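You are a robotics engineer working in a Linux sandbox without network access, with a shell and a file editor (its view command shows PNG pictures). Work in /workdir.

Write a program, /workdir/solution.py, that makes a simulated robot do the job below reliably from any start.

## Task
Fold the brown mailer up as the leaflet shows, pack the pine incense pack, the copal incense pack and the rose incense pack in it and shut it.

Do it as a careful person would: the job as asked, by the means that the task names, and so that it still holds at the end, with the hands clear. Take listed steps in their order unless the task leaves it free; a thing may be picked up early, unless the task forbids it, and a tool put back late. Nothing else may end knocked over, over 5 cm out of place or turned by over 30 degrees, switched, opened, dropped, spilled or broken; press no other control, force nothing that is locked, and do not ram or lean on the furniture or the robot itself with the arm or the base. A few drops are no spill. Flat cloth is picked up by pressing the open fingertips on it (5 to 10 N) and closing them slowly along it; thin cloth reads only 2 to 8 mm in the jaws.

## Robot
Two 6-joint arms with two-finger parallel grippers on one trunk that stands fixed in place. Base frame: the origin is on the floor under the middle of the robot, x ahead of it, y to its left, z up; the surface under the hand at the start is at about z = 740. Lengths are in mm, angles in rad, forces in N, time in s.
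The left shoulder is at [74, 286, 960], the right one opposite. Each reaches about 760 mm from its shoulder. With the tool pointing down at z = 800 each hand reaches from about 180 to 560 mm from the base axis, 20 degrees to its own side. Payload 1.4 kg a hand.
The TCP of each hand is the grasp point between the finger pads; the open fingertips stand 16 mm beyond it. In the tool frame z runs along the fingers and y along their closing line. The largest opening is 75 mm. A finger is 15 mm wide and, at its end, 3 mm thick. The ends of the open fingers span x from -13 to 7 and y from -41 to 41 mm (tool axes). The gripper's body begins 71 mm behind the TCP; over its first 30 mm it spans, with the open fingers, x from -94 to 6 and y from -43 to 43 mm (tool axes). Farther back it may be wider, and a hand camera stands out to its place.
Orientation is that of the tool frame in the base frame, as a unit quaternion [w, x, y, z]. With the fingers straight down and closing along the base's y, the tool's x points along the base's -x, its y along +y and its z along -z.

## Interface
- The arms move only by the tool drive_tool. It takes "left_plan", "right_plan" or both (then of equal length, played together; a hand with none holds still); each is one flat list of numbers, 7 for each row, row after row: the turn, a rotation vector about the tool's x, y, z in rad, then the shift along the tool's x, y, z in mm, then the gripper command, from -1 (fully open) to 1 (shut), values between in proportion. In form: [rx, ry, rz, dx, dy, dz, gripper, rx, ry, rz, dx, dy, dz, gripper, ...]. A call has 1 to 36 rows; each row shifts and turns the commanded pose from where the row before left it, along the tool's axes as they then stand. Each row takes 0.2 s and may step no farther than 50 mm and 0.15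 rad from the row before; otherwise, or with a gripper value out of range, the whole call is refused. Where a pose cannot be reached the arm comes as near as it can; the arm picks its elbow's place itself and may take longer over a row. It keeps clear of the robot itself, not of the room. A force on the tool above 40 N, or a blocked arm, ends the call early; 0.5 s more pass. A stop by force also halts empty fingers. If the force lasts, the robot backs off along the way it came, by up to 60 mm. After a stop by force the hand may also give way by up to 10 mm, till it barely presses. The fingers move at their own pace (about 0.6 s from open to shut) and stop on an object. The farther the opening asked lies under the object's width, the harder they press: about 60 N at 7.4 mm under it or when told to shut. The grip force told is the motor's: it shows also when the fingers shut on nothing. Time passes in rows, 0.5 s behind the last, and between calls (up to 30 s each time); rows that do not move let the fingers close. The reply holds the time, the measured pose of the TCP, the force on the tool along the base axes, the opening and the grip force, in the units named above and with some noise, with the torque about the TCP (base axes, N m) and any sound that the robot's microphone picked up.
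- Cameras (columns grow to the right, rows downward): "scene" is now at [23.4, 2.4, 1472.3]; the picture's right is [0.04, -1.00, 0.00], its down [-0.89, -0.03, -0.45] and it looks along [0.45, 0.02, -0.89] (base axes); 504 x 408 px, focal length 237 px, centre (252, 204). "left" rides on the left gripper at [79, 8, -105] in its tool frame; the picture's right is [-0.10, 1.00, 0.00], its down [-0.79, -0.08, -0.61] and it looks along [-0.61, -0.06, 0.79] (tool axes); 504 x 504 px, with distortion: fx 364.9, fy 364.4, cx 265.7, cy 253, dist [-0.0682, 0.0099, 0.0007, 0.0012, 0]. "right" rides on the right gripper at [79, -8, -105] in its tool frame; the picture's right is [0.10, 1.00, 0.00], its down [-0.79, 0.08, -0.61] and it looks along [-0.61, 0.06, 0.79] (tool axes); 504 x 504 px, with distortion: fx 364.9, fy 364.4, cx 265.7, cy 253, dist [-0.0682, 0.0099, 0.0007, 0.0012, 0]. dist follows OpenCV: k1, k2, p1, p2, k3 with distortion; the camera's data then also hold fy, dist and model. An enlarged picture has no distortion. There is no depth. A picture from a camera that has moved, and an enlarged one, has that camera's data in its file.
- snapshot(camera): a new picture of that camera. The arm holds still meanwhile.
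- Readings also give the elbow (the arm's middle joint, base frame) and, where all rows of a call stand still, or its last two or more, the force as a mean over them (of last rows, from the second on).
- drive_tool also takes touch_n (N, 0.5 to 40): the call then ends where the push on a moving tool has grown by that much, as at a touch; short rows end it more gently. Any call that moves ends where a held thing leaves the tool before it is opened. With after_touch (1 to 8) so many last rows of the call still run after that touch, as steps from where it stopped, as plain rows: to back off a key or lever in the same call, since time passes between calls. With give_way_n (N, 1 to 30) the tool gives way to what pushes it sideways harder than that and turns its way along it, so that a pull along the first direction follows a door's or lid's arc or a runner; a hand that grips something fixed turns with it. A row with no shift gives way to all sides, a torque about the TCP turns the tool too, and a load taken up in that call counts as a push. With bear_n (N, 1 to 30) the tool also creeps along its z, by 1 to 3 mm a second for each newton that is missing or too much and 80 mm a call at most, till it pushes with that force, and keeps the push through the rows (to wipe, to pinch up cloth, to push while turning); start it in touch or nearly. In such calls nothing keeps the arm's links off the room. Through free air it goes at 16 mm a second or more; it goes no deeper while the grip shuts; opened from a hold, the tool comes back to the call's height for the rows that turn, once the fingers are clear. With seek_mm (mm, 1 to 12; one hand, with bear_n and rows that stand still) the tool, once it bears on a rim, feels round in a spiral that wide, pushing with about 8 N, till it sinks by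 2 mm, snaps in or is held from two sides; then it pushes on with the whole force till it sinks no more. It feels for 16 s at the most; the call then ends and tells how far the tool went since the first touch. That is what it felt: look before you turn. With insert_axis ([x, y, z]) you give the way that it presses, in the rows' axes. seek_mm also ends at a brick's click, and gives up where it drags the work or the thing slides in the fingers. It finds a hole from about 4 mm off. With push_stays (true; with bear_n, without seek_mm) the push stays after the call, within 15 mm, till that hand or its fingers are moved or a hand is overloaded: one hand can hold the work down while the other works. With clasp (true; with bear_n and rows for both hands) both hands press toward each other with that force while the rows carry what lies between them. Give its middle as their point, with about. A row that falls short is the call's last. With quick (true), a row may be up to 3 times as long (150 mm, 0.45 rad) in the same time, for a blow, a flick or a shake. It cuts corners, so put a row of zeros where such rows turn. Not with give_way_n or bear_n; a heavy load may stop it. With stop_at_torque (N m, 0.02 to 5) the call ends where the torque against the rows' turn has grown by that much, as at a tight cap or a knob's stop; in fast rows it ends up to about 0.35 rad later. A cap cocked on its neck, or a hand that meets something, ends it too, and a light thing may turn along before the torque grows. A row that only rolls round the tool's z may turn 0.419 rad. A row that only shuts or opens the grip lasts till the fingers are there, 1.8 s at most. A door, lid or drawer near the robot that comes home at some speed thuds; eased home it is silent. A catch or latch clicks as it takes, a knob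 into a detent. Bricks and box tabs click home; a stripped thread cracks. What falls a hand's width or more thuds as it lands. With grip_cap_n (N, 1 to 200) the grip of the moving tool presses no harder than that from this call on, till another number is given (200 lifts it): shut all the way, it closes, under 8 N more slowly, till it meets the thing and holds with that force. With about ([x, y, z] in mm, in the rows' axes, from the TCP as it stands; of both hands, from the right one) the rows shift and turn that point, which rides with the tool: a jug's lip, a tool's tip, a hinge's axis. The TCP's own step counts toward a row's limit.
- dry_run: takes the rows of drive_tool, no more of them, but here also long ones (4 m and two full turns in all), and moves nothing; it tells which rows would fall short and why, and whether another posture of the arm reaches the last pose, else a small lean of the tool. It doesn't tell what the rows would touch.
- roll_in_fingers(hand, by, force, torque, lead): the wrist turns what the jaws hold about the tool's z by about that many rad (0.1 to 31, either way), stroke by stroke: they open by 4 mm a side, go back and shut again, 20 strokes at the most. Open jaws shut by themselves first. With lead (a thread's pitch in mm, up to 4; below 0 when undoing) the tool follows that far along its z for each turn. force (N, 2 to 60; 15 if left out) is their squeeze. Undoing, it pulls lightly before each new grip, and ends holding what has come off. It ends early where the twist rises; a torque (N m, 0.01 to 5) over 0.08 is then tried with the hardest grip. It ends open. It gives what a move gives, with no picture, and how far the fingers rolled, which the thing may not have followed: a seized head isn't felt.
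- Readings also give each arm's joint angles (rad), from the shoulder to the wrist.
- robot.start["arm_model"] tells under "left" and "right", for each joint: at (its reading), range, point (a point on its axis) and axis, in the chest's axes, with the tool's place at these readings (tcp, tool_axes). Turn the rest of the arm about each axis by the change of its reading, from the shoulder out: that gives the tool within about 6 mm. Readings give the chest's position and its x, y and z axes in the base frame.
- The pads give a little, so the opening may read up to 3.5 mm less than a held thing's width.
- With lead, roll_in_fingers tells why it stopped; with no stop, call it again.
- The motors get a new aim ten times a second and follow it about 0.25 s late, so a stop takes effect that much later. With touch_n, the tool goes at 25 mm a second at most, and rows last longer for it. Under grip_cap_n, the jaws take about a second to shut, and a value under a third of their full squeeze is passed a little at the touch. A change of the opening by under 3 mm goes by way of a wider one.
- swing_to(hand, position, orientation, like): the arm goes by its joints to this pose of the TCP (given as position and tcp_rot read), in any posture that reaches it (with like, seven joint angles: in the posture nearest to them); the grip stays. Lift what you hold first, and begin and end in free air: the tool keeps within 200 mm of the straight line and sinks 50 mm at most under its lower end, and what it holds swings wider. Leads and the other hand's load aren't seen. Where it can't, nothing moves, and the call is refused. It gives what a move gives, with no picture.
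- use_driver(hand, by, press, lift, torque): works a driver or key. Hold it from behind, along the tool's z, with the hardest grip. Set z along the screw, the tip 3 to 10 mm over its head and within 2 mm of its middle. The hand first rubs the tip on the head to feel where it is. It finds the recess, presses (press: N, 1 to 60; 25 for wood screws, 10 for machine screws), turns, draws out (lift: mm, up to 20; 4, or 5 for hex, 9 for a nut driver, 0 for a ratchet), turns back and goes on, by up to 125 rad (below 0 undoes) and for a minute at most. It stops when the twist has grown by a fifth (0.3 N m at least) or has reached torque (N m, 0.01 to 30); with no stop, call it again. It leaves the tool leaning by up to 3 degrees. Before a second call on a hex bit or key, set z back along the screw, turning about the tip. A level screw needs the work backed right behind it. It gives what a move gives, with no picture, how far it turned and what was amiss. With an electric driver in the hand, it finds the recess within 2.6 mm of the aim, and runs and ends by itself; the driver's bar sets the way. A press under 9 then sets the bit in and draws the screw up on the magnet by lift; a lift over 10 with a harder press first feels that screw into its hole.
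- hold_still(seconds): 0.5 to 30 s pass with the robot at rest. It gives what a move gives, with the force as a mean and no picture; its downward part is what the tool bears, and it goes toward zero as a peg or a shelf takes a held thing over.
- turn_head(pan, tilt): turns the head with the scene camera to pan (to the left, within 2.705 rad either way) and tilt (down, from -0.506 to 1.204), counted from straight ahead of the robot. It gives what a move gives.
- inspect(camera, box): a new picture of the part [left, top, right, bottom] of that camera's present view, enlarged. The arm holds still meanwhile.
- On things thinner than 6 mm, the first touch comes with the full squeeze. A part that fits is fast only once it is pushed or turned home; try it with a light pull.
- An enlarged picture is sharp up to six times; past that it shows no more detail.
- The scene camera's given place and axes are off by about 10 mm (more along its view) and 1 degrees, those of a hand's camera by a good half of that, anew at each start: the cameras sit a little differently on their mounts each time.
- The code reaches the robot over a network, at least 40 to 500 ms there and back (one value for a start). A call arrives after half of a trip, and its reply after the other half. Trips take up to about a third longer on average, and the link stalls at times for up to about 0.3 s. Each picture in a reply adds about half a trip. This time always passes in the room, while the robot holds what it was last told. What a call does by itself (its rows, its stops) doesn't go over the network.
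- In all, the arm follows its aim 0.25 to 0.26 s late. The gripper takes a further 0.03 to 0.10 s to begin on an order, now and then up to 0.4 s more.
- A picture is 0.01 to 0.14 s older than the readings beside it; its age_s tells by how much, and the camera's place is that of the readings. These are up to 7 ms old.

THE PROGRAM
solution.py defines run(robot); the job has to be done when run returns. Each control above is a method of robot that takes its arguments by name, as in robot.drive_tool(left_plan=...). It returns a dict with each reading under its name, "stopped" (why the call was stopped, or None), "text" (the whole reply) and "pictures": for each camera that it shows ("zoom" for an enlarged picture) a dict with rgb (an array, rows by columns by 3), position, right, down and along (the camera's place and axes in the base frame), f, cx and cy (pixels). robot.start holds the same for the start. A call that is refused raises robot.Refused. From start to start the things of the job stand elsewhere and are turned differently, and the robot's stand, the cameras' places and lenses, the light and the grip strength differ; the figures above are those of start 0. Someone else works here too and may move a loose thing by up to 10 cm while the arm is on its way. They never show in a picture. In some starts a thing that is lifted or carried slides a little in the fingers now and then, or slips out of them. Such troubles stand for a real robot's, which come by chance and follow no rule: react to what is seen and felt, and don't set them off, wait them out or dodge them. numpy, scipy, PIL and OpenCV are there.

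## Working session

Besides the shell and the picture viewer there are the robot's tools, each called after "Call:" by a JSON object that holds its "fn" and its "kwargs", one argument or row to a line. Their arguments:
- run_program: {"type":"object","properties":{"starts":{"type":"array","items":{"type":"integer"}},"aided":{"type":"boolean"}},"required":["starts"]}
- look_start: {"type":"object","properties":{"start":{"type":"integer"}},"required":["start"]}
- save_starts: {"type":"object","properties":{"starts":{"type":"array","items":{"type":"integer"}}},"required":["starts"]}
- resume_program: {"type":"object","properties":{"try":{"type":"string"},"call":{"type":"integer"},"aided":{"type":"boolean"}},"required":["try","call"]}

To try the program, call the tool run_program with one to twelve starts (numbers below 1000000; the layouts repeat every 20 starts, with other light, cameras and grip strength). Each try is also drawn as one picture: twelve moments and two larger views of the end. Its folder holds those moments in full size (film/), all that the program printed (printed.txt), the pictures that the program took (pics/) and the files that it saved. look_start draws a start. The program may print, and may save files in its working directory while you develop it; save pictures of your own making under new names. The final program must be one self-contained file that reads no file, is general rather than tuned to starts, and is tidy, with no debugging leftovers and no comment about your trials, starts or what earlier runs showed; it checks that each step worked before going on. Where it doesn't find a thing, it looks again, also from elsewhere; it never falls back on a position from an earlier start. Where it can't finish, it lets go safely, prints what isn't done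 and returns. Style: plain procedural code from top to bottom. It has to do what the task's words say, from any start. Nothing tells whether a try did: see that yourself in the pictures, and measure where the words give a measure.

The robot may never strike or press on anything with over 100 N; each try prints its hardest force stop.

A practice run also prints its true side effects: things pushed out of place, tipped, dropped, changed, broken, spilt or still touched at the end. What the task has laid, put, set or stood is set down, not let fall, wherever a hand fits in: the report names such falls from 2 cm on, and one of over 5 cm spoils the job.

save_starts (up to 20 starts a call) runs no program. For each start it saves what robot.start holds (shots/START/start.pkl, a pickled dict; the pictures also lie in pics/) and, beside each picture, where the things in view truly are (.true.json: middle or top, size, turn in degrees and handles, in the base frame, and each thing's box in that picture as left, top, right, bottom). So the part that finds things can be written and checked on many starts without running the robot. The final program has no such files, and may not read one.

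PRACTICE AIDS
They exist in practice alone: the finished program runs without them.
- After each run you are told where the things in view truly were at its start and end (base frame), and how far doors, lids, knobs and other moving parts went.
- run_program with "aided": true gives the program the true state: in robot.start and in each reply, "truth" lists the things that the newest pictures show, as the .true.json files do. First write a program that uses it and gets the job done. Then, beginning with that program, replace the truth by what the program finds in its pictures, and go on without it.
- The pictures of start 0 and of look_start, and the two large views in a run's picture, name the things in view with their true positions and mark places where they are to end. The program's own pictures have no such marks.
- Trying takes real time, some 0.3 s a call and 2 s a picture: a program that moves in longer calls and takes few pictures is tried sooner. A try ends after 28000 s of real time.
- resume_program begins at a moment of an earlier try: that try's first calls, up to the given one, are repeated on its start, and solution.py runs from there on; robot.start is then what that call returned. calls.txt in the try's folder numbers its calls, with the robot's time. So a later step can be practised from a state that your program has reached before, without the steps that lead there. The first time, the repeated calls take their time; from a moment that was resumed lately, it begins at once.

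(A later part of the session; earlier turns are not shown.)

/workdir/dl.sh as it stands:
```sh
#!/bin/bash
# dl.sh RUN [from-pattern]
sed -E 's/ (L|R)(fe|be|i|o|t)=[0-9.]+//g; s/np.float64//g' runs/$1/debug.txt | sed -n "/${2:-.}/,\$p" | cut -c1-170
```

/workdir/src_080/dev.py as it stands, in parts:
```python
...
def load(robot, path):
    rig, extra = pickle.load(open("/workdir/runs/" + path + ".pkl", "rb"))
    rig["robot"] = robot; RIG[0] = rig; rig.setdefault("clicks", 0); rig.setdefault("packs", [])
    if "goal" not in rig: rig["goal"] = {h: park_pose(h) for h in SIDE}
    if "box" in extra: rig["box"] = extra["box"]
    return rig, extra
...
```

View /workdir/runs/080_start202/film.png

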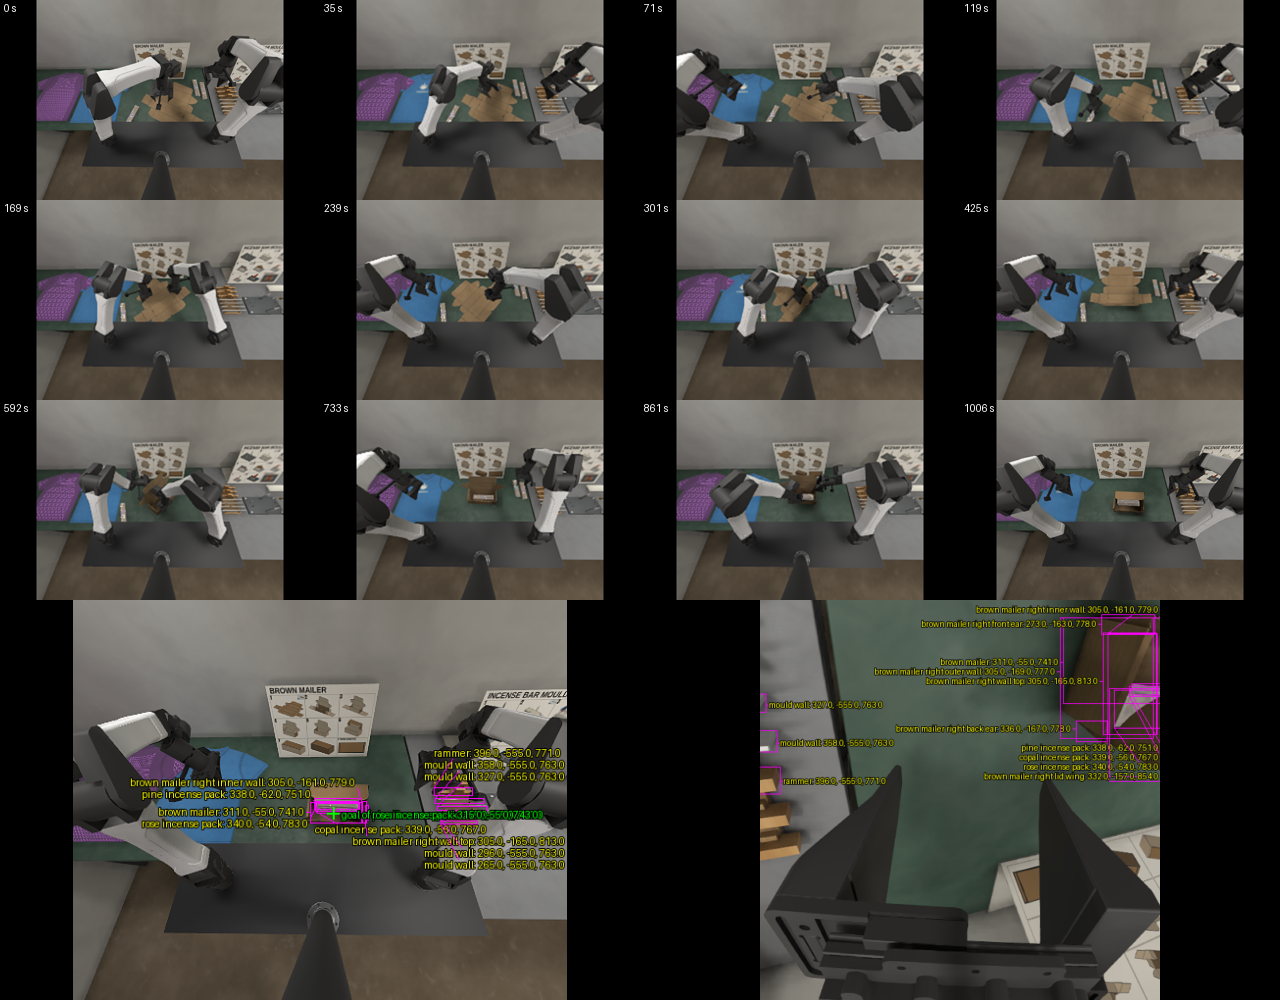

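```bash
cd /workdir && python3 - <<'E'
import pickle, numpy as np, glob
for f in sorted(glob.glob('runs/080_start*/log.pkl'))+['runs/079_start199/log.pkl']:
    L=pickle.load(open(f,'rb'))
    for h in ('left','right'):
        rows=[(r['time'],[round((1-g)*37.5,1) for g in k.get(h+'_plan',[])[6::7]],r[h+'_opening'],r[h+'_grasp_force']) for k,r,*_ in L]
        i=[j for j,x in enumerate(rows) if x[1] and x[1][-1]==66.0 and j>300]
        if len(i)>3:
            j=i[-1]; print(f[5:17],h[0],' '.join('%s>%.1f(%.1f)[%.1f]'%(x[1][-1] if x[1] else '-',x[2],x[3],x[0]-y[0]) for x,y in zip(rows[j+1:j+11],rows[j:])))
L=pickle.load(open('runs/080_start202/log.pkl','rb'))
for k,r,*_ in L:
    if r['right_opening']>57 and r['right_opening']<58 and r['time']>960: print(r['text'][:900]); break
E
```

```text
080_start200 r 49.0>49.2(1.2)[1.2] 49.0>49.2(1.3)[1.1] 49.0>49.3(2.5)[1.3] 49.0>49.4(3.0)[1.0] 49.0>47.9(0.2)[1.8] 45.0>45.6(3.8)[1.6] 45.0>45.6(3.6)[1.1] 45.0>45.4(2.7)[1.1] 45.0>45.2(1.3)[1.8] 45.0>45.2(1.3)[1.3]
080_start202 r 49.0>49.4(0.5)[1.2] 49.0>49.6(1.3)[1.0] 49.0>49.8(1.9)[1.1] 49.0>49.9(2.6)[1.0] 49.0>57.7(44.0)[1.5] 45.0>57.6(43.7)[1.1] 45.0>57.6(44.1)[1.0] 45.0>57.6(44.8)[1.0] 45.0>48.4(1.1)[2.3] 45.0>49.1(3.4)[2.0]
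080_start203 r 49.0>49.1(0.0)[1.1] 49.0>49.3(1.1)[1.0] 49.0>49.5(1.7)[0.9] 49.0>49.9(2.8)[1.1] 49.0>52.0(2.7)[1.7] 45.0>45.7(5.4)[1.1] 45.0>45.5(3.6)[1.0] 45.0>45.4(1.9)[0.9] 45.0>45.2(0.3)[1.6] 45.0>45.2(1.0)[1.2]
080_start205 r 49.0>49.0(0.1)[1.3] 49.0>49.2(0.4)[1.0] 49.0>49.3(2.1)[1.1] 49.0>49.5(3.1)[1.1] 49.0>49.6(3.5)[1.2] 45.0>45.4(1.1)[1.7] 45.0>45.5(3.8)[1.8] 45.0>45.4(3.4)[1.1] 45.0>45.2(1.8)[1.1] 45.0>45.1(1.4)[1.6]
080_start208 r 49.0>49.0(0.2)[1.3] 49.0>49.0(0.7)[1.3] 49.0>49.0(1.2)[1.0] 49.0>49.5(2.6)[1.0] 49.0>49.7(3.8)[1.0] 45.0>45.3(3.5)[1.6] 45.0>45.3(4.2)[1.0] 45.0>45.3(2.8)[1.1] 45.0>44.9(1.9)[1.4] 45.0>44.9(1.9)[1.5]
080_start209 r 49.0>48.6(0.1)[1.0] 49.0>48.9(1.2)[0.8] 49.0>48.9(0.6)[0.7] 49.0>48.9(1.2)[0.8] 49.0>48.9(1.5)[0.8] 45.0>45.5(1.7)[1.5] 45.0>45.2(3.2)[1.3] 45.0>45.5(3.8)[0.8] 45.0>45.0(1.8)[1.4] 45.0>45.0(1.1)[1.0]
080_start210 r 49.0>49.0(0.7)[1.2] 49.0>49.3(0.8)[0.9] 49.0>49.3(1.6)[1.0] 49.0>49.3(1.8)[1.1] 49.0>51.8(1.9)[1.1] 45.0>43.5(4.5)[1.0] 45.0>48.3(1.5)[1.1] 45.0>43.5(3.1)[1.9] 45.0>48.0(1.7)[1.6] 45.0>44.8(0.8)[2.0]
080_start213 r 49.0>49.1(0.0)[1.6] 49.0>49.2(0.6)[1.0] 49.0>49.2(0.5)[0.9] 49.0>49.4(1.3)[0.9] 49.0>48.7(1.5)[1.8] 45.0>45.5(0.5)[2.2] 45.0>44.9(0.8)[1.4] 45.0>45.4(3.7)[1.1] 45.0>45.4(3.1)[0.9] 45.0>45.2(2.6)[1.0]
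080_start215 r 49.0>49.0(0.1)[1.2] 49.0>49.3(1.1)[1.0] 49.0>49.3(1.6)[1.3] 49.0>49.0(2.2)[1.5] 49.0>49.0(2.7)[1.0] 45.0>44.6(4.0)[1.6] 45.0>45.7(2.3)[1.0] 45.0>45.4(4.0)[1.4] 45.0>45.4(4.3)[1.1] 45.0>45.0(1.3)[1.4]
080_start216 r 49.0>48.8(0.1)[1.3] 49.0>49.2(0.5)[1.1] 49.0>49.2(1.2)[1.1] 49.0>49.2(1.7)[1.1] 49.0>49.5(2.4)[1.1] 45.0>47.9(1.4)[1.3] 45.0>45.5(3.8)[1.5] 45.0>45.2(2.0)[1.1] 45.0>45.5(4.7)[1.2] 45.0>44.9(0.4)[1.6]
080_start217 r 49.0>49.0(1.0)[1.0] 49.0>49.0(0.8)[0.8] 49.0>49.3(2.3)[0.9] 49.0>49.7(3.6)[0.8] 49.0>49.7(3.9)[0.8] 45.0>47.6(4.0)[1.1] 45.0>45.8(3.9)[1.0] 45.0>45.5(3.0)[0.9] 45.0>45.5(2.4)[0.8] 45.0>45.1(2.1)[1.3]
080_start219 r 49.0>49.0(0.1)[1.1] 49.0>49.2(1.1)[1.0] 49.0>49.5(1.4)[0.9] 49.0>49.5(3.0)[1.0] 49.0>49.8(3.8)[0.9] 45.0>45.2(3.7)[1.5] 45.0>45.2(3.7)[0.9] 45.0>45.2(3.1)[1.0] 45.0>44.8(0.1)[0.9] 45.0>45.0(1.1)[1.8]
079_start199 r 50.8>50.8(0.1)[0.9] 49.3>49.0(0.7)[1.3] 49.6>49.0(1.5)[0.8] 48.9>49.0(1.5)[0.9] 48.3>57.2(53.1)[1.4] 46.2>56.9(50.6)[0.8] 43.7>56.9(49.9)[0.8] 42.3>56.9(50.3)[0.7] 48.0>48.2(2.1)[2.2] 48.0>59.0(59.7)[1.8]
time: 978.2
left_position: [411.8, 199.5, 837.9]
left_tcp_rot: [0.489, 0.653, 0.5, -0.29]
left_force: [0.5, 0.9, -0.2]
left_ft_torque: [0.04, -0.03, -0.01]
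left_opening: 0.0
left_grasp_force: 35.8
left_joint angles: [-0.117, 0.503, 0.0, 2.117, 0.524, 0.361, -1.955]
left_elbow: [206.1, 317.1, 1191.0]
right_position: [360.2, 7.0, 868.6]
right_tcp_rot: [0.213, -0.638, 0.712, -0.201]
right_force: [1.3, 2.5, 4.4]
right_ft_torque: [-0.02, -0.14, 0.01]
right_opening: 57.7
right_grasp_force: 44.0
right_joint angles: [1.031, 0.555, 0.0, 1.689, 0.574, 2.08, -0.515]
right_elbow: [141.9, -164.0, 1183.9]
left joints allow a turn about the tool's z of: [0.0, -4.189]
right joints allow a turn about the tool's z of: [2.618, -1.571]
chest position: [0.1, -0.1, 959.9]
chest axes: [[1.0, 0.0, 0.0001], [0.0, 1.0, 0.0], [-0.0001, 0.0, 1.0]]
head pan, tilt: [0.002, 1.117]
stops so far: 1, the hardest at 40 N
```

```bash
cd /workdir && python3 - <<'E'
import pickle, numpy as np, glob
for f in sorted(glob.glob('runs/07[78]_start*/log.pkl')):
    L=pickle.load(open(f,'rb'))
    for h in ('left','right'):
        rows=[(r['time'],[round((1-g)*37.5,1) for g in k.get(h+'_plan',[])[6::7]],r[h+'_opening'],r[h+'_grasp_force']) for k,r,*_ in L]
        i=[j for j,x in enumerate(rows) if x[1] and x[1][-1]==66.0 and j>300]
        if len(i)>2:
            j=i[-1]; print(f[5:17],h[0],' '.join('%s>%.1f(%.1f)[%d %.1f]'%(x[1][-1] if x[1] else '-',x[2],x[3],len(x[1]),x[0]-y[0]) for x,y in zip(rows[j+1:j+8],rows[j:])))
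# opening anomalies anywhere: constant command, reading far off
print()
for f in sorted(glob.glob('runs/080_start*/log.pkl')):
    L=pickle.load(open(f,'rb')); out=[]
    for h in ('left','right'):
        prev=None
        for k,r,*_ in L:
            g=[round((1-x)*37.5,1) for x in k.get(h+'_plan',[])[6::7]]
            if g and prev and set(g)=={prev[0]} and abs(r[h+'_opening']-prev[1])>2: out.append('%s%.0fs:%s %.1f>%.1f(%.0f)'%(h[0],r['time'],g[0],prev[1],r[h+'_opening'],r[h+'_grasp_force']))
            prev=(g[-1] if g else prev and prev[0],r[h+'_opening'])
    print(f[5:17],' '.join(out)[:900])
E
```

```text
077_start127 r 48.1>48.4(0.4)[2 1.2] 47.4>49.1(10.4)[2 1.8] 48.2>48.6(7.1)[3 1.5] 48.9>49.7(5.5)[3 1.5] 48.5>49.0(2.2)[2 1.3] 45.4>44.1(2.3)[2 1.4] 45.4>49.3(2.1)[3 1.2]
077_start140 l 48.1>47.9(0.5)[2 1.0] 47.4>47.2(0.8)[2 1.5] 48.2>47.9(3.4)[3 1.2] 48.9>48.5(2.7)[3 1.7] 48.5>48.7(3.4)[2 1.0] 45.4>44.9(3.5)[2 1.1] 45.4>45.8(4.3)[2 1.0]
077_start141 r 48.1>48.2(0.2)[2 1.0] 47.4>47.0(1.0)[2 1.7] 47.4>47.0(0.8)[2 1.0] 48.2>47.5(2.0)[3 1.7] 48.9>48.5(2.2)[3 1.7] 48.5>48.5(2.9)[2 0.9] 45.4>45.5(3.6)[2 1.1]
077_start143 r 48.1>48.0(0.5)[2 1.3] 47.4>48.5(2.4)[2 1.3] 48.2>49.0(5.1)[3 1.5] 48.9>48.7(1.7)[3 2.0] 48.5>49.0(2.2)[2 1.3] 45.4>46.3(4.5)[2 1.7] 46.0>45.6(0.7)[4 1.7]
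077_start145 r 48.1>47.6(0.0)[2 1.2] 47.4>47.6(2.5)[2 1.6] 48.2>47.9(5.3)[3 1.4] 48.9>48.7(3.1)[3 2.0] 48.5>48.7(3.3)[2 1.1] 45.4>48.7(4.0)[2 1.3] 46.0>45.9(0.7)[4 2.1]
077_start146 r 48.1>48.2(0.6)[2 1.2] 47.4>49.0(3.8)[2 1.2] 48.2>48.1(1.9)[3 1.9] 48.9>49.1(2.5)[3 1.9] 48.5>48.8(3.2)[2 1.7] 45.4>47.5(5.9)[2 1.4] 45.4>45.5(0.4)[3 2.1]
077_start148 l 48.1>48.1(0.5)[2 1.1] 47.4>48.7(2.8)[2 1.3] 48.2>45.8(6.6)[3 1.8] 48.9>49.0(2.2)[3 1.8] 48.5>56.8(41.7)[2 1.7] 45.4>56.8(41.2)[2 1.2] 46.0>56.8(42.6)[4 1.6]
077_start152 r 48.1>47.8(0.4)[2 0.9] 47.4>47.5(1.4)[2 1.7] 47.4>47.5(1.2)[2 0.9] 48.2>48.1(5.0)[3 1.2] 48.9>48.7(3.4)[3 1.3] 48.5>48.4(1.7)[2 1.4] 48.5>48.6(2.7)[3 1.2]
077_start159 r 48.1>48.2(1.1)[2 1.1] 47.4>50.2(1.5)[2 1.8] 48.2>47.8(1.9)[3 1.2] 48.9>49.2(1.9)[3 1.7] 48.5>46.4(2.6)[2 1.6] 45.4>48.2(0.8)[2 1.3] 45.4>45.4(2.1)[3 1.2]
078_start166 r 48.1>48.3(0.1)[2 1.3] 47.4>47.2(0.0)[2 1.5] 48.2>47.2(0.0)[1 0.8] 48.9>49.1(0.0)[1 1.4] 48.5>49.1(0.0)[1 0.8] 45.4>44.8(0.1)[1 0.8] 46.0>45.1(0.1)[4 1.5]
078_start167 l 48.1>48.0(0.1)[2 1.0] 47.4>47.6(1.5)[2 1.6] 48.2>46.4(2.4)[1 1.3] 48.9>52.3(1.6)[1 1.1] 48.9>51.9(0.1)[3 0.8] 48.9>49.1(1.7)[3 1.2] 48.5>47.2(3.4)[1 1.4]
078_start168 r 48.1>48.3(1.3)[2 1.2] 47.4>47.7(1.9)[2 1.8] 48.2>48.0(2.8)[1 1.0] 48.9>49.5(5.3)[1 1.6] 48.5>49.2(4.5)[1 1.0] 45.4>48.6(2.8)[1 1.4] 45.4>46.8(5.0)[4 1.7]
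078_start169 r 48.1>48.1(0.0)[2 1.3] 47.4>48.4(1.7)[2 1.3] 48.2>48.4(2.4)[1 1.1] 48.9>48.6(2.5)[1 1.0] 48.5>48.6(2.9)[1 1.1] 45.4>48.6(2.6)[1 1.3] 45.4>46.3(3.4)[3 1.9]
078_start170 r 48.1>48.1(0.6)[2 1.3] 47.4>47.2(0.8)[2 1.8] 48.2>48.6(2.9)[1 1.9] 48.9>48.6(2.9)[1 1.1] 48.5>48.6(2.8)[1 1.1] 45.4>48.3(1.7)[1 1.4] 45.4>46.2(3.5)[3 1.5]
078_start173 r 48.1>48.3(1.1)[2 1.4] 47.4>47.5(1.8)[2 2.0] 47.4>47.5(1.6)[2 1.3] 48.2>49.1(6.8)[1 1.9] 48.9>47.0(2.3)[1 1.6] 48.5>52.1(2.0)[1 1.7] 45.4>43.0(2.2)[1 1.4]
078_start175 r 48.1>48.6(0.0)[2 1.1] 47.4>47.4(0.4)[2 1.6] 48.2>46.1(3.5)[1 1.5] 48.9>52.5(3.2)[1 1.4] 48.5>48.6(1.9)[1 1.9] 48.5>48.6(1.9)[3 0.9] 48.5>49.0(3.0)[3 1.3]
078_start176 r 48.1>48.4(0.4)[2 1.0] 47.4>46.8(1.5)[2 1.5] 48.2>51.5(1.3)[1 1.3] 48.9>46.3(5.1)[1 1.3] 48.5>52.0(1.9)[1 1.3] 48.5>52.3(1.8)[4 0.9] 48.5>51.5(33.7)[4 1.9]
078_start178 r 48.1>48.3(0.4)[2 1.2] 47.4>50.4(1.0)[2 1.9] 48.2>48.3(3.1)[1 1.5] 48.9>49.6(4.8)[1 1.6] 48.5>49.0(4.7)[1 1.0] 45.4>49.0(3.1)[1 1.3] 45.4>46.0(4.2)[4 1.6]

080_start200 l234s:0.0 67.0>42.8(0) l423s:0.0 66.4>62.6(12) l491s:8.8 9.6>12.8(0) l493s:8.8 12.8>10.1(13) r386s:0.0 66.5>64.4(8)
080_start202 l228s:0.0 63.6>57.7(8) l417s:0.0 71.5>68.6(7) l419s:0.0 68.6>65.9(7) r377s:0.0 70.6>66.0(6) r724s:0.0 35.8>18.2(0) r725s:0.0 18.2>0.0(40) r744s:0.0 35.6>31.7(0) r745s:0.0 31.7>16.6(0) r748s:0.0 16.6>0.5(0) r978s:49.0 49.9>57.7(44) r984s:45.0 57.6>48.4(1)
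080_start203 l195s:0.0 67.0>61.6(9) l366s:0.0 70.9>67.7(12) l371s:0.0 67.0>64.8(9) r341s:0.0 70.2>64.4(9) r518s:22.0 24.5>22.3(4) r868s:49.0 49.9>52.0(3)
080_start205 l413s:0.0 68.2>66.1(7) r371s:0.0 71.0>68.2(8) r373s:0.0 68.2>64.7(8)
080_start208 r360s:0.0 68.5>63.9(10)
080_start209 l374s:0.0 70.2>65.0(8) l427s:12.0 25.5>13.0(7) r140s:56.0 61.1>57.5(0) r341s:0.0 73.1>69.9(11) r345s:0.0 69.4>64.2(9)
080_start210 l379s:0.0 69.1>65.0(10) r202s:0.0 65.9>54.1(0) r352s:0.0 70.1>65.0(7) r507s:8.8 12.5>19.2(0) r509s:8.8 19.2>10.2(10) r887s:49.0 49.3>51.8(2) r890s:45.0 43.5>48.3(2) r891s:45.0 48.3>43.5(3) r893s:45.0 43.5>48.0(2) r895s:45.0 48.0>44.8(1)
080_start213 l386s:0.0 70.5>64.5(9) r344s:0.0 70.3>67.7(7) r534s:22.0 24.5>21.6(1)
080_start215 l381s:0.0 67.3>64.8(8) r350s:0.0 70.9>68.4(8) r352s:0.0 68.4>65.5(8) r531s:22.0 24.8>22.3(4)
080_start216 l206s:0.0 66.3>60.1(8) l394s:0.0 68.0>65.0(7) r362s:0.0 71.0>68.6(6) r364s:0.0 68.6>64.7(6) r937s:45.0 47.9>45.5(4)
080_start217 l434s:0.0 71.0>64.0(10) r261s:0.0 67.2>62.6(8) r399s:0.0 69.3>64.4(10)
080_start219 l425s:0.0 68.2>64.8(7) r387s:0.0 70.2>64.5(8) r573s:22.0 25.2>22.5(1) r724s:0.0 35.8>19.0(0) r725s:0.0 19.0>0.0(32)
```

```bash
cd /workdir && for s in 200 219 208 203; do echo "--- $s"; ./dl.sh 080_start$s "lid 90" | cut -c1-170 | grep -v "^   top\|locate"; done; grep -a astray runs/080_start*/debug.txt; sed -n 1,200p src/e_track.py
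```

```text
--- 200
   lid 90 [ 5.7  0.9 -5.8] B=91.1 F=79.1 Lw=92.4 LID=91.8 Rw=93.5 TUCK=87.5 | 370 8 741 yaw -95 tilt 0
      live B=91.1 F=79.1 Lw=92.4 LID=91.8 TUCK=87.6 | 370 8 741 yaw -95 tilt 0
   true | 370 8 741 yaw -95 tilt 0 | mine [365.    4.1  -4.9]
== front {'front': (79.0), 'lid': (93.0)} 989s call 494
   front [-48.  -10.6  51.5] [-2.1  7.  70.5] B=91.1 F=89.3 Lw=92.4 LID=91.8 Rw=93.5 TUCK=87.8 | 370 8 741 yaw -95 tilt 0
      live B=91.1 F=84.1 Lw=92.4 LID=91.8 TUCK=87.7 | 370 8 741 yaw -95 tilt 0
   true | 370 8 741 yaw -95 tilt 0 | mine [365.2   4.1  -4.9]
== front {'front': (83.0), 'lid': (93.0)} 1034s call 515
--- 219
   lid 90 [ 5.8  0.1 -5.4] B=91.0 F=79.3 Lw=92.9 LID=91.9 Rw=92.2 TUCK=87.5 | 384 4 741 yaw -92 tilt 0
      live B=91.0 F=79.3 Lw=92.9 LID=91.9 TUCK=87.5 | 384 4 741 yaw -92 tilt 0
   true | 384 4 741 yaw -92 tilt 0 | mine [377.    1.   -3.1]
== front {'front': (79.0), 'lid': (93.0)} 966s call 520
   front [-48.5  -9.1  53.8] [-1.1  7.8 68.8] B=91.1 F=89.3 Lw=92.9 LID=91.9 Rw=92.2 TUCK=87.8 | 384 4 741 yaw -92 tilt 0
      live B=91.1 F=83.2 Lw=92.9 LID=91.8 TUCK=87.6 | 384 4 741 yaw -92 tilt 0
   true | 384 4 741 yaw -92 tilt 0 | mine [376.8   1.3  -3.1]
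== front {'front': (82.0), 'lid': (93.0)} 1008s call 541
   front [-48.3  -8.5  55.7] [-0.8  7.8 68.9] B=91.1 F=89.3 Lw=92.9 LID=91.8 Rw=92.2 TUCK=87.8 | 384 4 741 yaw -92 tilt 0
      live B=91.1 F=83.2 Lw=92.9 LID=91.8 TUCK=87.7 | 384 4 741 yaw -92 tilt 0
   true | 384 4 741 yaw -92 tilt 0 | mine [376.7   1.5  -3.1]
== front {'front': (82.0), 'lid': (93.0)} 1050s call 562
--- 208
   lid 90 [ 4.4  0.6 -5.5] B=91.1 F=79.8 Lw=92.3 LID=91.8 TUCK=87.5 | 388 9 741 yaw -91 tilt 0
      live B=91.1 F=79.8 Lw=92.3 LID=91.8 TUCK=87.6 | 388 9 741 yaw -91 tilt 0
   true | 388 9 741 yaw -91 tilt 0 | mine [387.4   6.   -1.6]
== front {'front': (80.0), 'lid': (93.0)} 933s call 468
   front [-47.7 -10.3  55.6] [ 0.9  6.  69. ] B=91.1 F=89.3 Lw=92.3 LID=91.8 Rw=93.1 TUCK=87.8 | 389 9 741 yaw -91 tilt 0
      live B=91.1 F=85.5 Lw=92.2 LID=91.8 Rw=93.1 TUCK=87.7 | 389 9 741 yaw -91 tilt 0
   true | 389 9 741 yaw -91 tilt 0 | mine [387.5   6.   -1.7]
== front {'front': (85.0), 'lid': (93.0)} 978s call 489
--- 203
   lid 90 [ 4.6  1.  -4.9] B=91.0 F=80.0 Lw=93.3 LID=91.9 Rw=93.8 TUCK=87.5 | 368 -2 741 yaw -96 tilt 0
      live B=91.0 F=80.0 Lw=93.3 LID=81.8 TUCK=94.5 | 368 -2 741 yaw -96 tilt 0
   true | 368 -2 741 yaw -96 tilt 0 | mine [375.9  -1.5  -5.5]
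== front {'front': (80.0), 'lid': (83.0)} 887s call 472
   front [-48.6  -7.   54.5] [-0.4  4.4 71.1] B=91.1 F=89.3 Lw=93.3 LID=91.9 Rw=93.7 TUCK=87.8 | 368 -2 741 yaw -96 tilt 0
      live B=91.0 F=86.0 Lw=93.3 LID=91.8 Rw=93.7 TUCK=87.7 | 368 -2 741 yaw -96 tilt 0
   true | 368 -2 741 yaw -96 tilt 0 | mine [376.1  -1.5  -5.5]
== front {'front': (84.0), 'lid': (93.0)} 930s call 493
runs/080_start200/debug.txt:   astray left [-10.2   3.5  -1.1] [ 32.4 -67.3  41.2]
runs/080_start200/debug.txt:   astray right [7.2 3.  5. ] [38.1 20.7  2.8]
runs/080_start213/debug.txt:   astray left [ 3.1  9.1 -5.5] [-46.8 -16.2  18.7]
runs/080_start216/debug.txt:   astray left [ 6.4  4.7 -5.7] [-49.9 -27.3  18.3]
runs/080_start217/debug.txt:   astray right [3.7 2.  6.9] [-38.8  -3.6  24.6]


# ---------------------------------------------------------------- following the mailer as it is folded

def rim_points(step=6.0):
    """For each panel, flat points along its outline (which runs clockwise) and their outward directions."""
    rims = {}
    for name, (_, _, _, outline) in PANELS.items():
        corners, points, outward = np.array(outline, float), [], []
        for a, b in zip(corners, np.roll(corners, -1, 0)):
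            length = np.linalg.norm(b - a)
            tx, ty = (b - a) / length
            for s in np.arange(4, length - 3.9, step):
                points.append((*(a + vec(tx, ty) * s), CARD / 2))
                outward.append((-ty, tx, 0))
        rims[name] = np.array(points), np.array(outward)
    return rims


RIMS = rim_points()


def shadow_of(view, box, folds):
    """The pixels that the mailer covers."""
    mask = np.zeros(view["light"].shape, np.uint8)
    for name, (R, t) in placings(folds).items():
        outline = np.array(PANELS[name][3])
        for z in (0, CARD):
            corners = project(view, in_room(box, np.c_[outline, np.full(len(outline), z)] @ R.T + t))
            cv2.fillPoly(mask, [np.round(16 * corners).astype(np.int32)], 1, shift=4)
    return mask


def skyline_edges(view, box, folds, reach):
    """Where the mailer's outline meets the table in a picture: for each panel its flat points, their pixels and normals."""
    mask, kinds, edges = (shadow_of(view, box, folds) | view["hidden"]).astype(np.float32), card_map(view), {}
    steps = np.arange(-reach - 5, reach + 5.1, 0.5)
    for name, (R, t) in placings(folds).items():
        flat, outward = RIMS[name]

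        def pixels(points):
            return project(view, in_room(box, points @ R.T + t))

        at = pixels(flat)
        along = unit(pixels(flat + np.cross((0, 0, 1), outward)) - at + 1e-9)
        across = pixels(flat + outward) - at
        across = unit(across - along * (across * along).sum(1, keepdims=True) + 1e-9)
        flat = flat + np.sign(((pixels(flat + (0, 0, 1)) - at) * across).sum(1))[:, None] * (0, 0, CARD / 2)
        at = pixels(flat)
        line = at[:, None] + across[:, None] * steps[None, :, None]
        red, kind = sample(view["red"], line), sample(kinds, line, 0)
        fits = np.where((kind[:, 3:-17] > 0.5) & (kind[:, 20:] < -0.5), np.nan_to_num(red[:, 8:-12] - red[:, 12:-8]), 0)
        found = (fits.max(1) > 0.08) & (sum(sample(mask, at + k * across, 1) for k in (3, 6, 9)) < 0.3)
        edges[name] = flat[found], (at + across * steps[10:-10][fits.argmax(1), None])[found], across[found]
    return edges


def skyline_misses(view, box, folds, edges):
    return np.concatenate([edge_misses(view, box, (edges[name][0] @ R.T + t, *edges[name][1:]))
                           for name, (R, t) in placings(folds).items()])


def arms_in(rig, view):
    """The pixels that the arms and their plate cover."""
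    plate = project(view, np.array([(x, y, 852) for x, y in ((172, -450), (172, 450), (40, 450), (40, -450))], float))
    mask = cv2.fillPoly(np.zeros(view["light"].shape, np.uint8), [plate.astype(np.int32)], 1)
    for hand in SIDE:
        tip, R = tip_pose(rig, hand)
        links = links_at(hand, joints_for(hand, tip - R @ TIP, R))
        joints = [t + L @ point for (L, t), point in zip(links, JOINT_POINT)][1:]
        parts = [(a, b, 52) for a, b in zip(joints, joints[1:] + [tip + R @ (-44, 0, -110)])]
        parts += [(tip + R @ (0, y, -8), tip + R @ (x, y, -90), 16) for x in (0, -40, -80) for y in np.linspace(-0.5, 0.5, 3) * rig["goal"][hand][2]]
        for a, b, radius in parts + [(tip + R @ (0, 0, -140), tip + R @ (85, 0, -129), 26)]:
            for point in np.linspace(a, b, 9):
                size = radius * view["f"][0] / max((point - view["p"]) @ view["R"][:, 2], 100)
                cv2.circle(mask, tuple(int(x) for x in project(view, point)), int(size), 1, -1)
    return mask > 0


def card_or_not(view):
    """+1 where a pixel is card, -1 where it is surely something else, 0 where it is too dark to tell or hidden."""
    return np.where(card_map(view) > 0, 1, np.where(view["light"] > 4.2, -1, card_map(view))) * ~view["hidden"]


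def search_mailer(view, box, folds):
    """Rough place of the partly folded mailer when it isn't where it was thought to be."""
    kinds, tries = cv2.resize(card_or_not(view).astype(np.float32), None, fx=0.25, fy=0.25, interpolation=cv2.INTER_AREA), []
    for spin in range(-48, 49, 6):
        shape = cv2.resize(shadow_of(view, box + (0, 0, spin), folds).astype(np.float32), kinds.shape[::-1], interpolation=cv2.INTER_AREA)
        _, best, _, corner = cv2.minMaxLoc(cv2.matchTemplate(np.pad(kinds, 32), shape, cv2.TM_CCORR))
        middle = project(view, in_room(box, (0, 0, 30))) + 4 * (np.array(corner) - 32)
        tries.append((best, (*on_plane(view, middle, TABLE + 30)[0, :2], box[2] + spin)))
    return vec(*max(tries)[1])


def fit_mailer(view, box, folds, unsure):
    """The mailer's place and the folds that best explain a picture, and the share of their outline that isn't card."""
    kinds = card_or_not(view)
    hollow = project(view, in_room(box, [(u, v, z) for u in (-40, 44) for v in (-104, 104) for z in (0, 56)]))
    hollow = cv2.fillConvexPoly(np.zeros(kinds.shape, np.uint8), cv2.convexHull(hollow.astype(np.int32)), 1) > 0
    kinds[hollow & (view["red"] > -0.29)] = 1
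    names = list(unsure) + [name for name in folds if name not in unsure and name != "floor"]
    start = np.r_[box, [folds[name] for name in names]]
    spread = np.r_[100, 100, 100, [15] * len(unsure), [2] * (len(names) - len(unsure))]

    def state(x):
        return x[:3], dict(folds, **dict(zip(names, x[3:])))

    def overlap(x):
        return kinds[shadow_of(view, *state(x)) > 0].sum() - 1.5 * abs(x - start).sum() - 3 * (((x - start) / spread) ** 2).sum()

    def search(x, order):
        for scale in (1, 0.5, 0.25):
            for k in order:
                tries = np.arange(-3, 4) * (8, 8, 3)[k] if k < 3 else np.arange(-3, 4) * 12 if scale < 1 else np.r_[0, np.arange(-6, 115, 12) - x[k]]
                x = max((x + np.eye(len(x))[k] * scale * move for move in tries), key=overlap)
        return x

    def refine(x):
        for reach in (16, 8, 3):
            edges, before = skyline_edges(view, *state(x), reach), np.where(spread > 2, x, start)
            x = least_squares(lambda x: np.r_[skyline_misses(view, *state(x[1:]), edges) + x[0], (x[1:] - before) / spread, 3 * x[0]],
                              np.r_[0, x], loss="soft_l1", f_scale=reach / 6, max_nfev=6).x[1:]
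        return x

    hinges = list(range(3, 3 + len(unsure)))
    x = max(refine(search(start, hinges)), refine(search(start, [0, 1, 2] + hinges)), key=overlap)
    x = max(x, refine(search(x, hinges + [0, 1, 2])), key=overlap)
    inside = cv2.erode(shadow_of(view, *state(x)), np.ones((5, 5), np.uint8)) > 0
    return *state(x), (kinds[inside] < 0).mean()


def locate(rig, *unsure):
    """Measure the place of the partly folded mailer anew, and the folds named."""
    for half_width in (310, 420):
        view = look_down(rig, in_room(rig["box"], (30, 0, 40)), half_width)
        view["hidden"] = arms_in(rig, view)
        start = rig["box"] if half_width == 310 else search_mailer(view, rig["box"], rig["folds"])
        box, folds, missed = fit_mailer(view, start, rig["folds"], unsure)
        DEBUG("   locate", box - rig["box"], {name: round(folds[name]) for name in (*unsure, "back", "lid")}, "missed %.3f" % missed); KEEP(rig, view, unsure)
        if missed < 0.025:
            break
    if missed > 0.045:
        raise Failed("the mailer isn't seen in the shape that it should have")
    rig["box"], rig["view"] = box, view
    rig["folds"].update({name: folds[name] for name in (*unsure, "back", "lid")})


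def lid_in(view, box):
    """The folds of lid and front wall, by the shade past the lid's ridge and by the wall's corrugated rim.

    None if the rim is hidden, as it is unless the tuck flap is behind it."""
    def along_edge(name, x, angles):
        flat = np.array([(x, v, 0) for v in (*range(-85, -15), *range(15, 85))], float)
        return np.array([sample(view["light"], project(view, in_room(box, on_panel(dict(FLAT, **{"back": 90, name: a}), name, flat))), 0)
                         for a in angles])

    rims = along_edge("front", -118.5, range(68, 94))
    rough = np.median(abs(rims[:, 2:] - rims[:, :-2]), 1)
    level = np.percentile(along_edge("lid", 210.6, range(48, 96)), 70, 1)
    if rough.max() > 6 * np.median(rough):
        return {"front": 67.0 + rough.argmax(), "lid": 49.0 + np.r_[level[:-3] - level[3:] > 0.14, True].argmax()}
```

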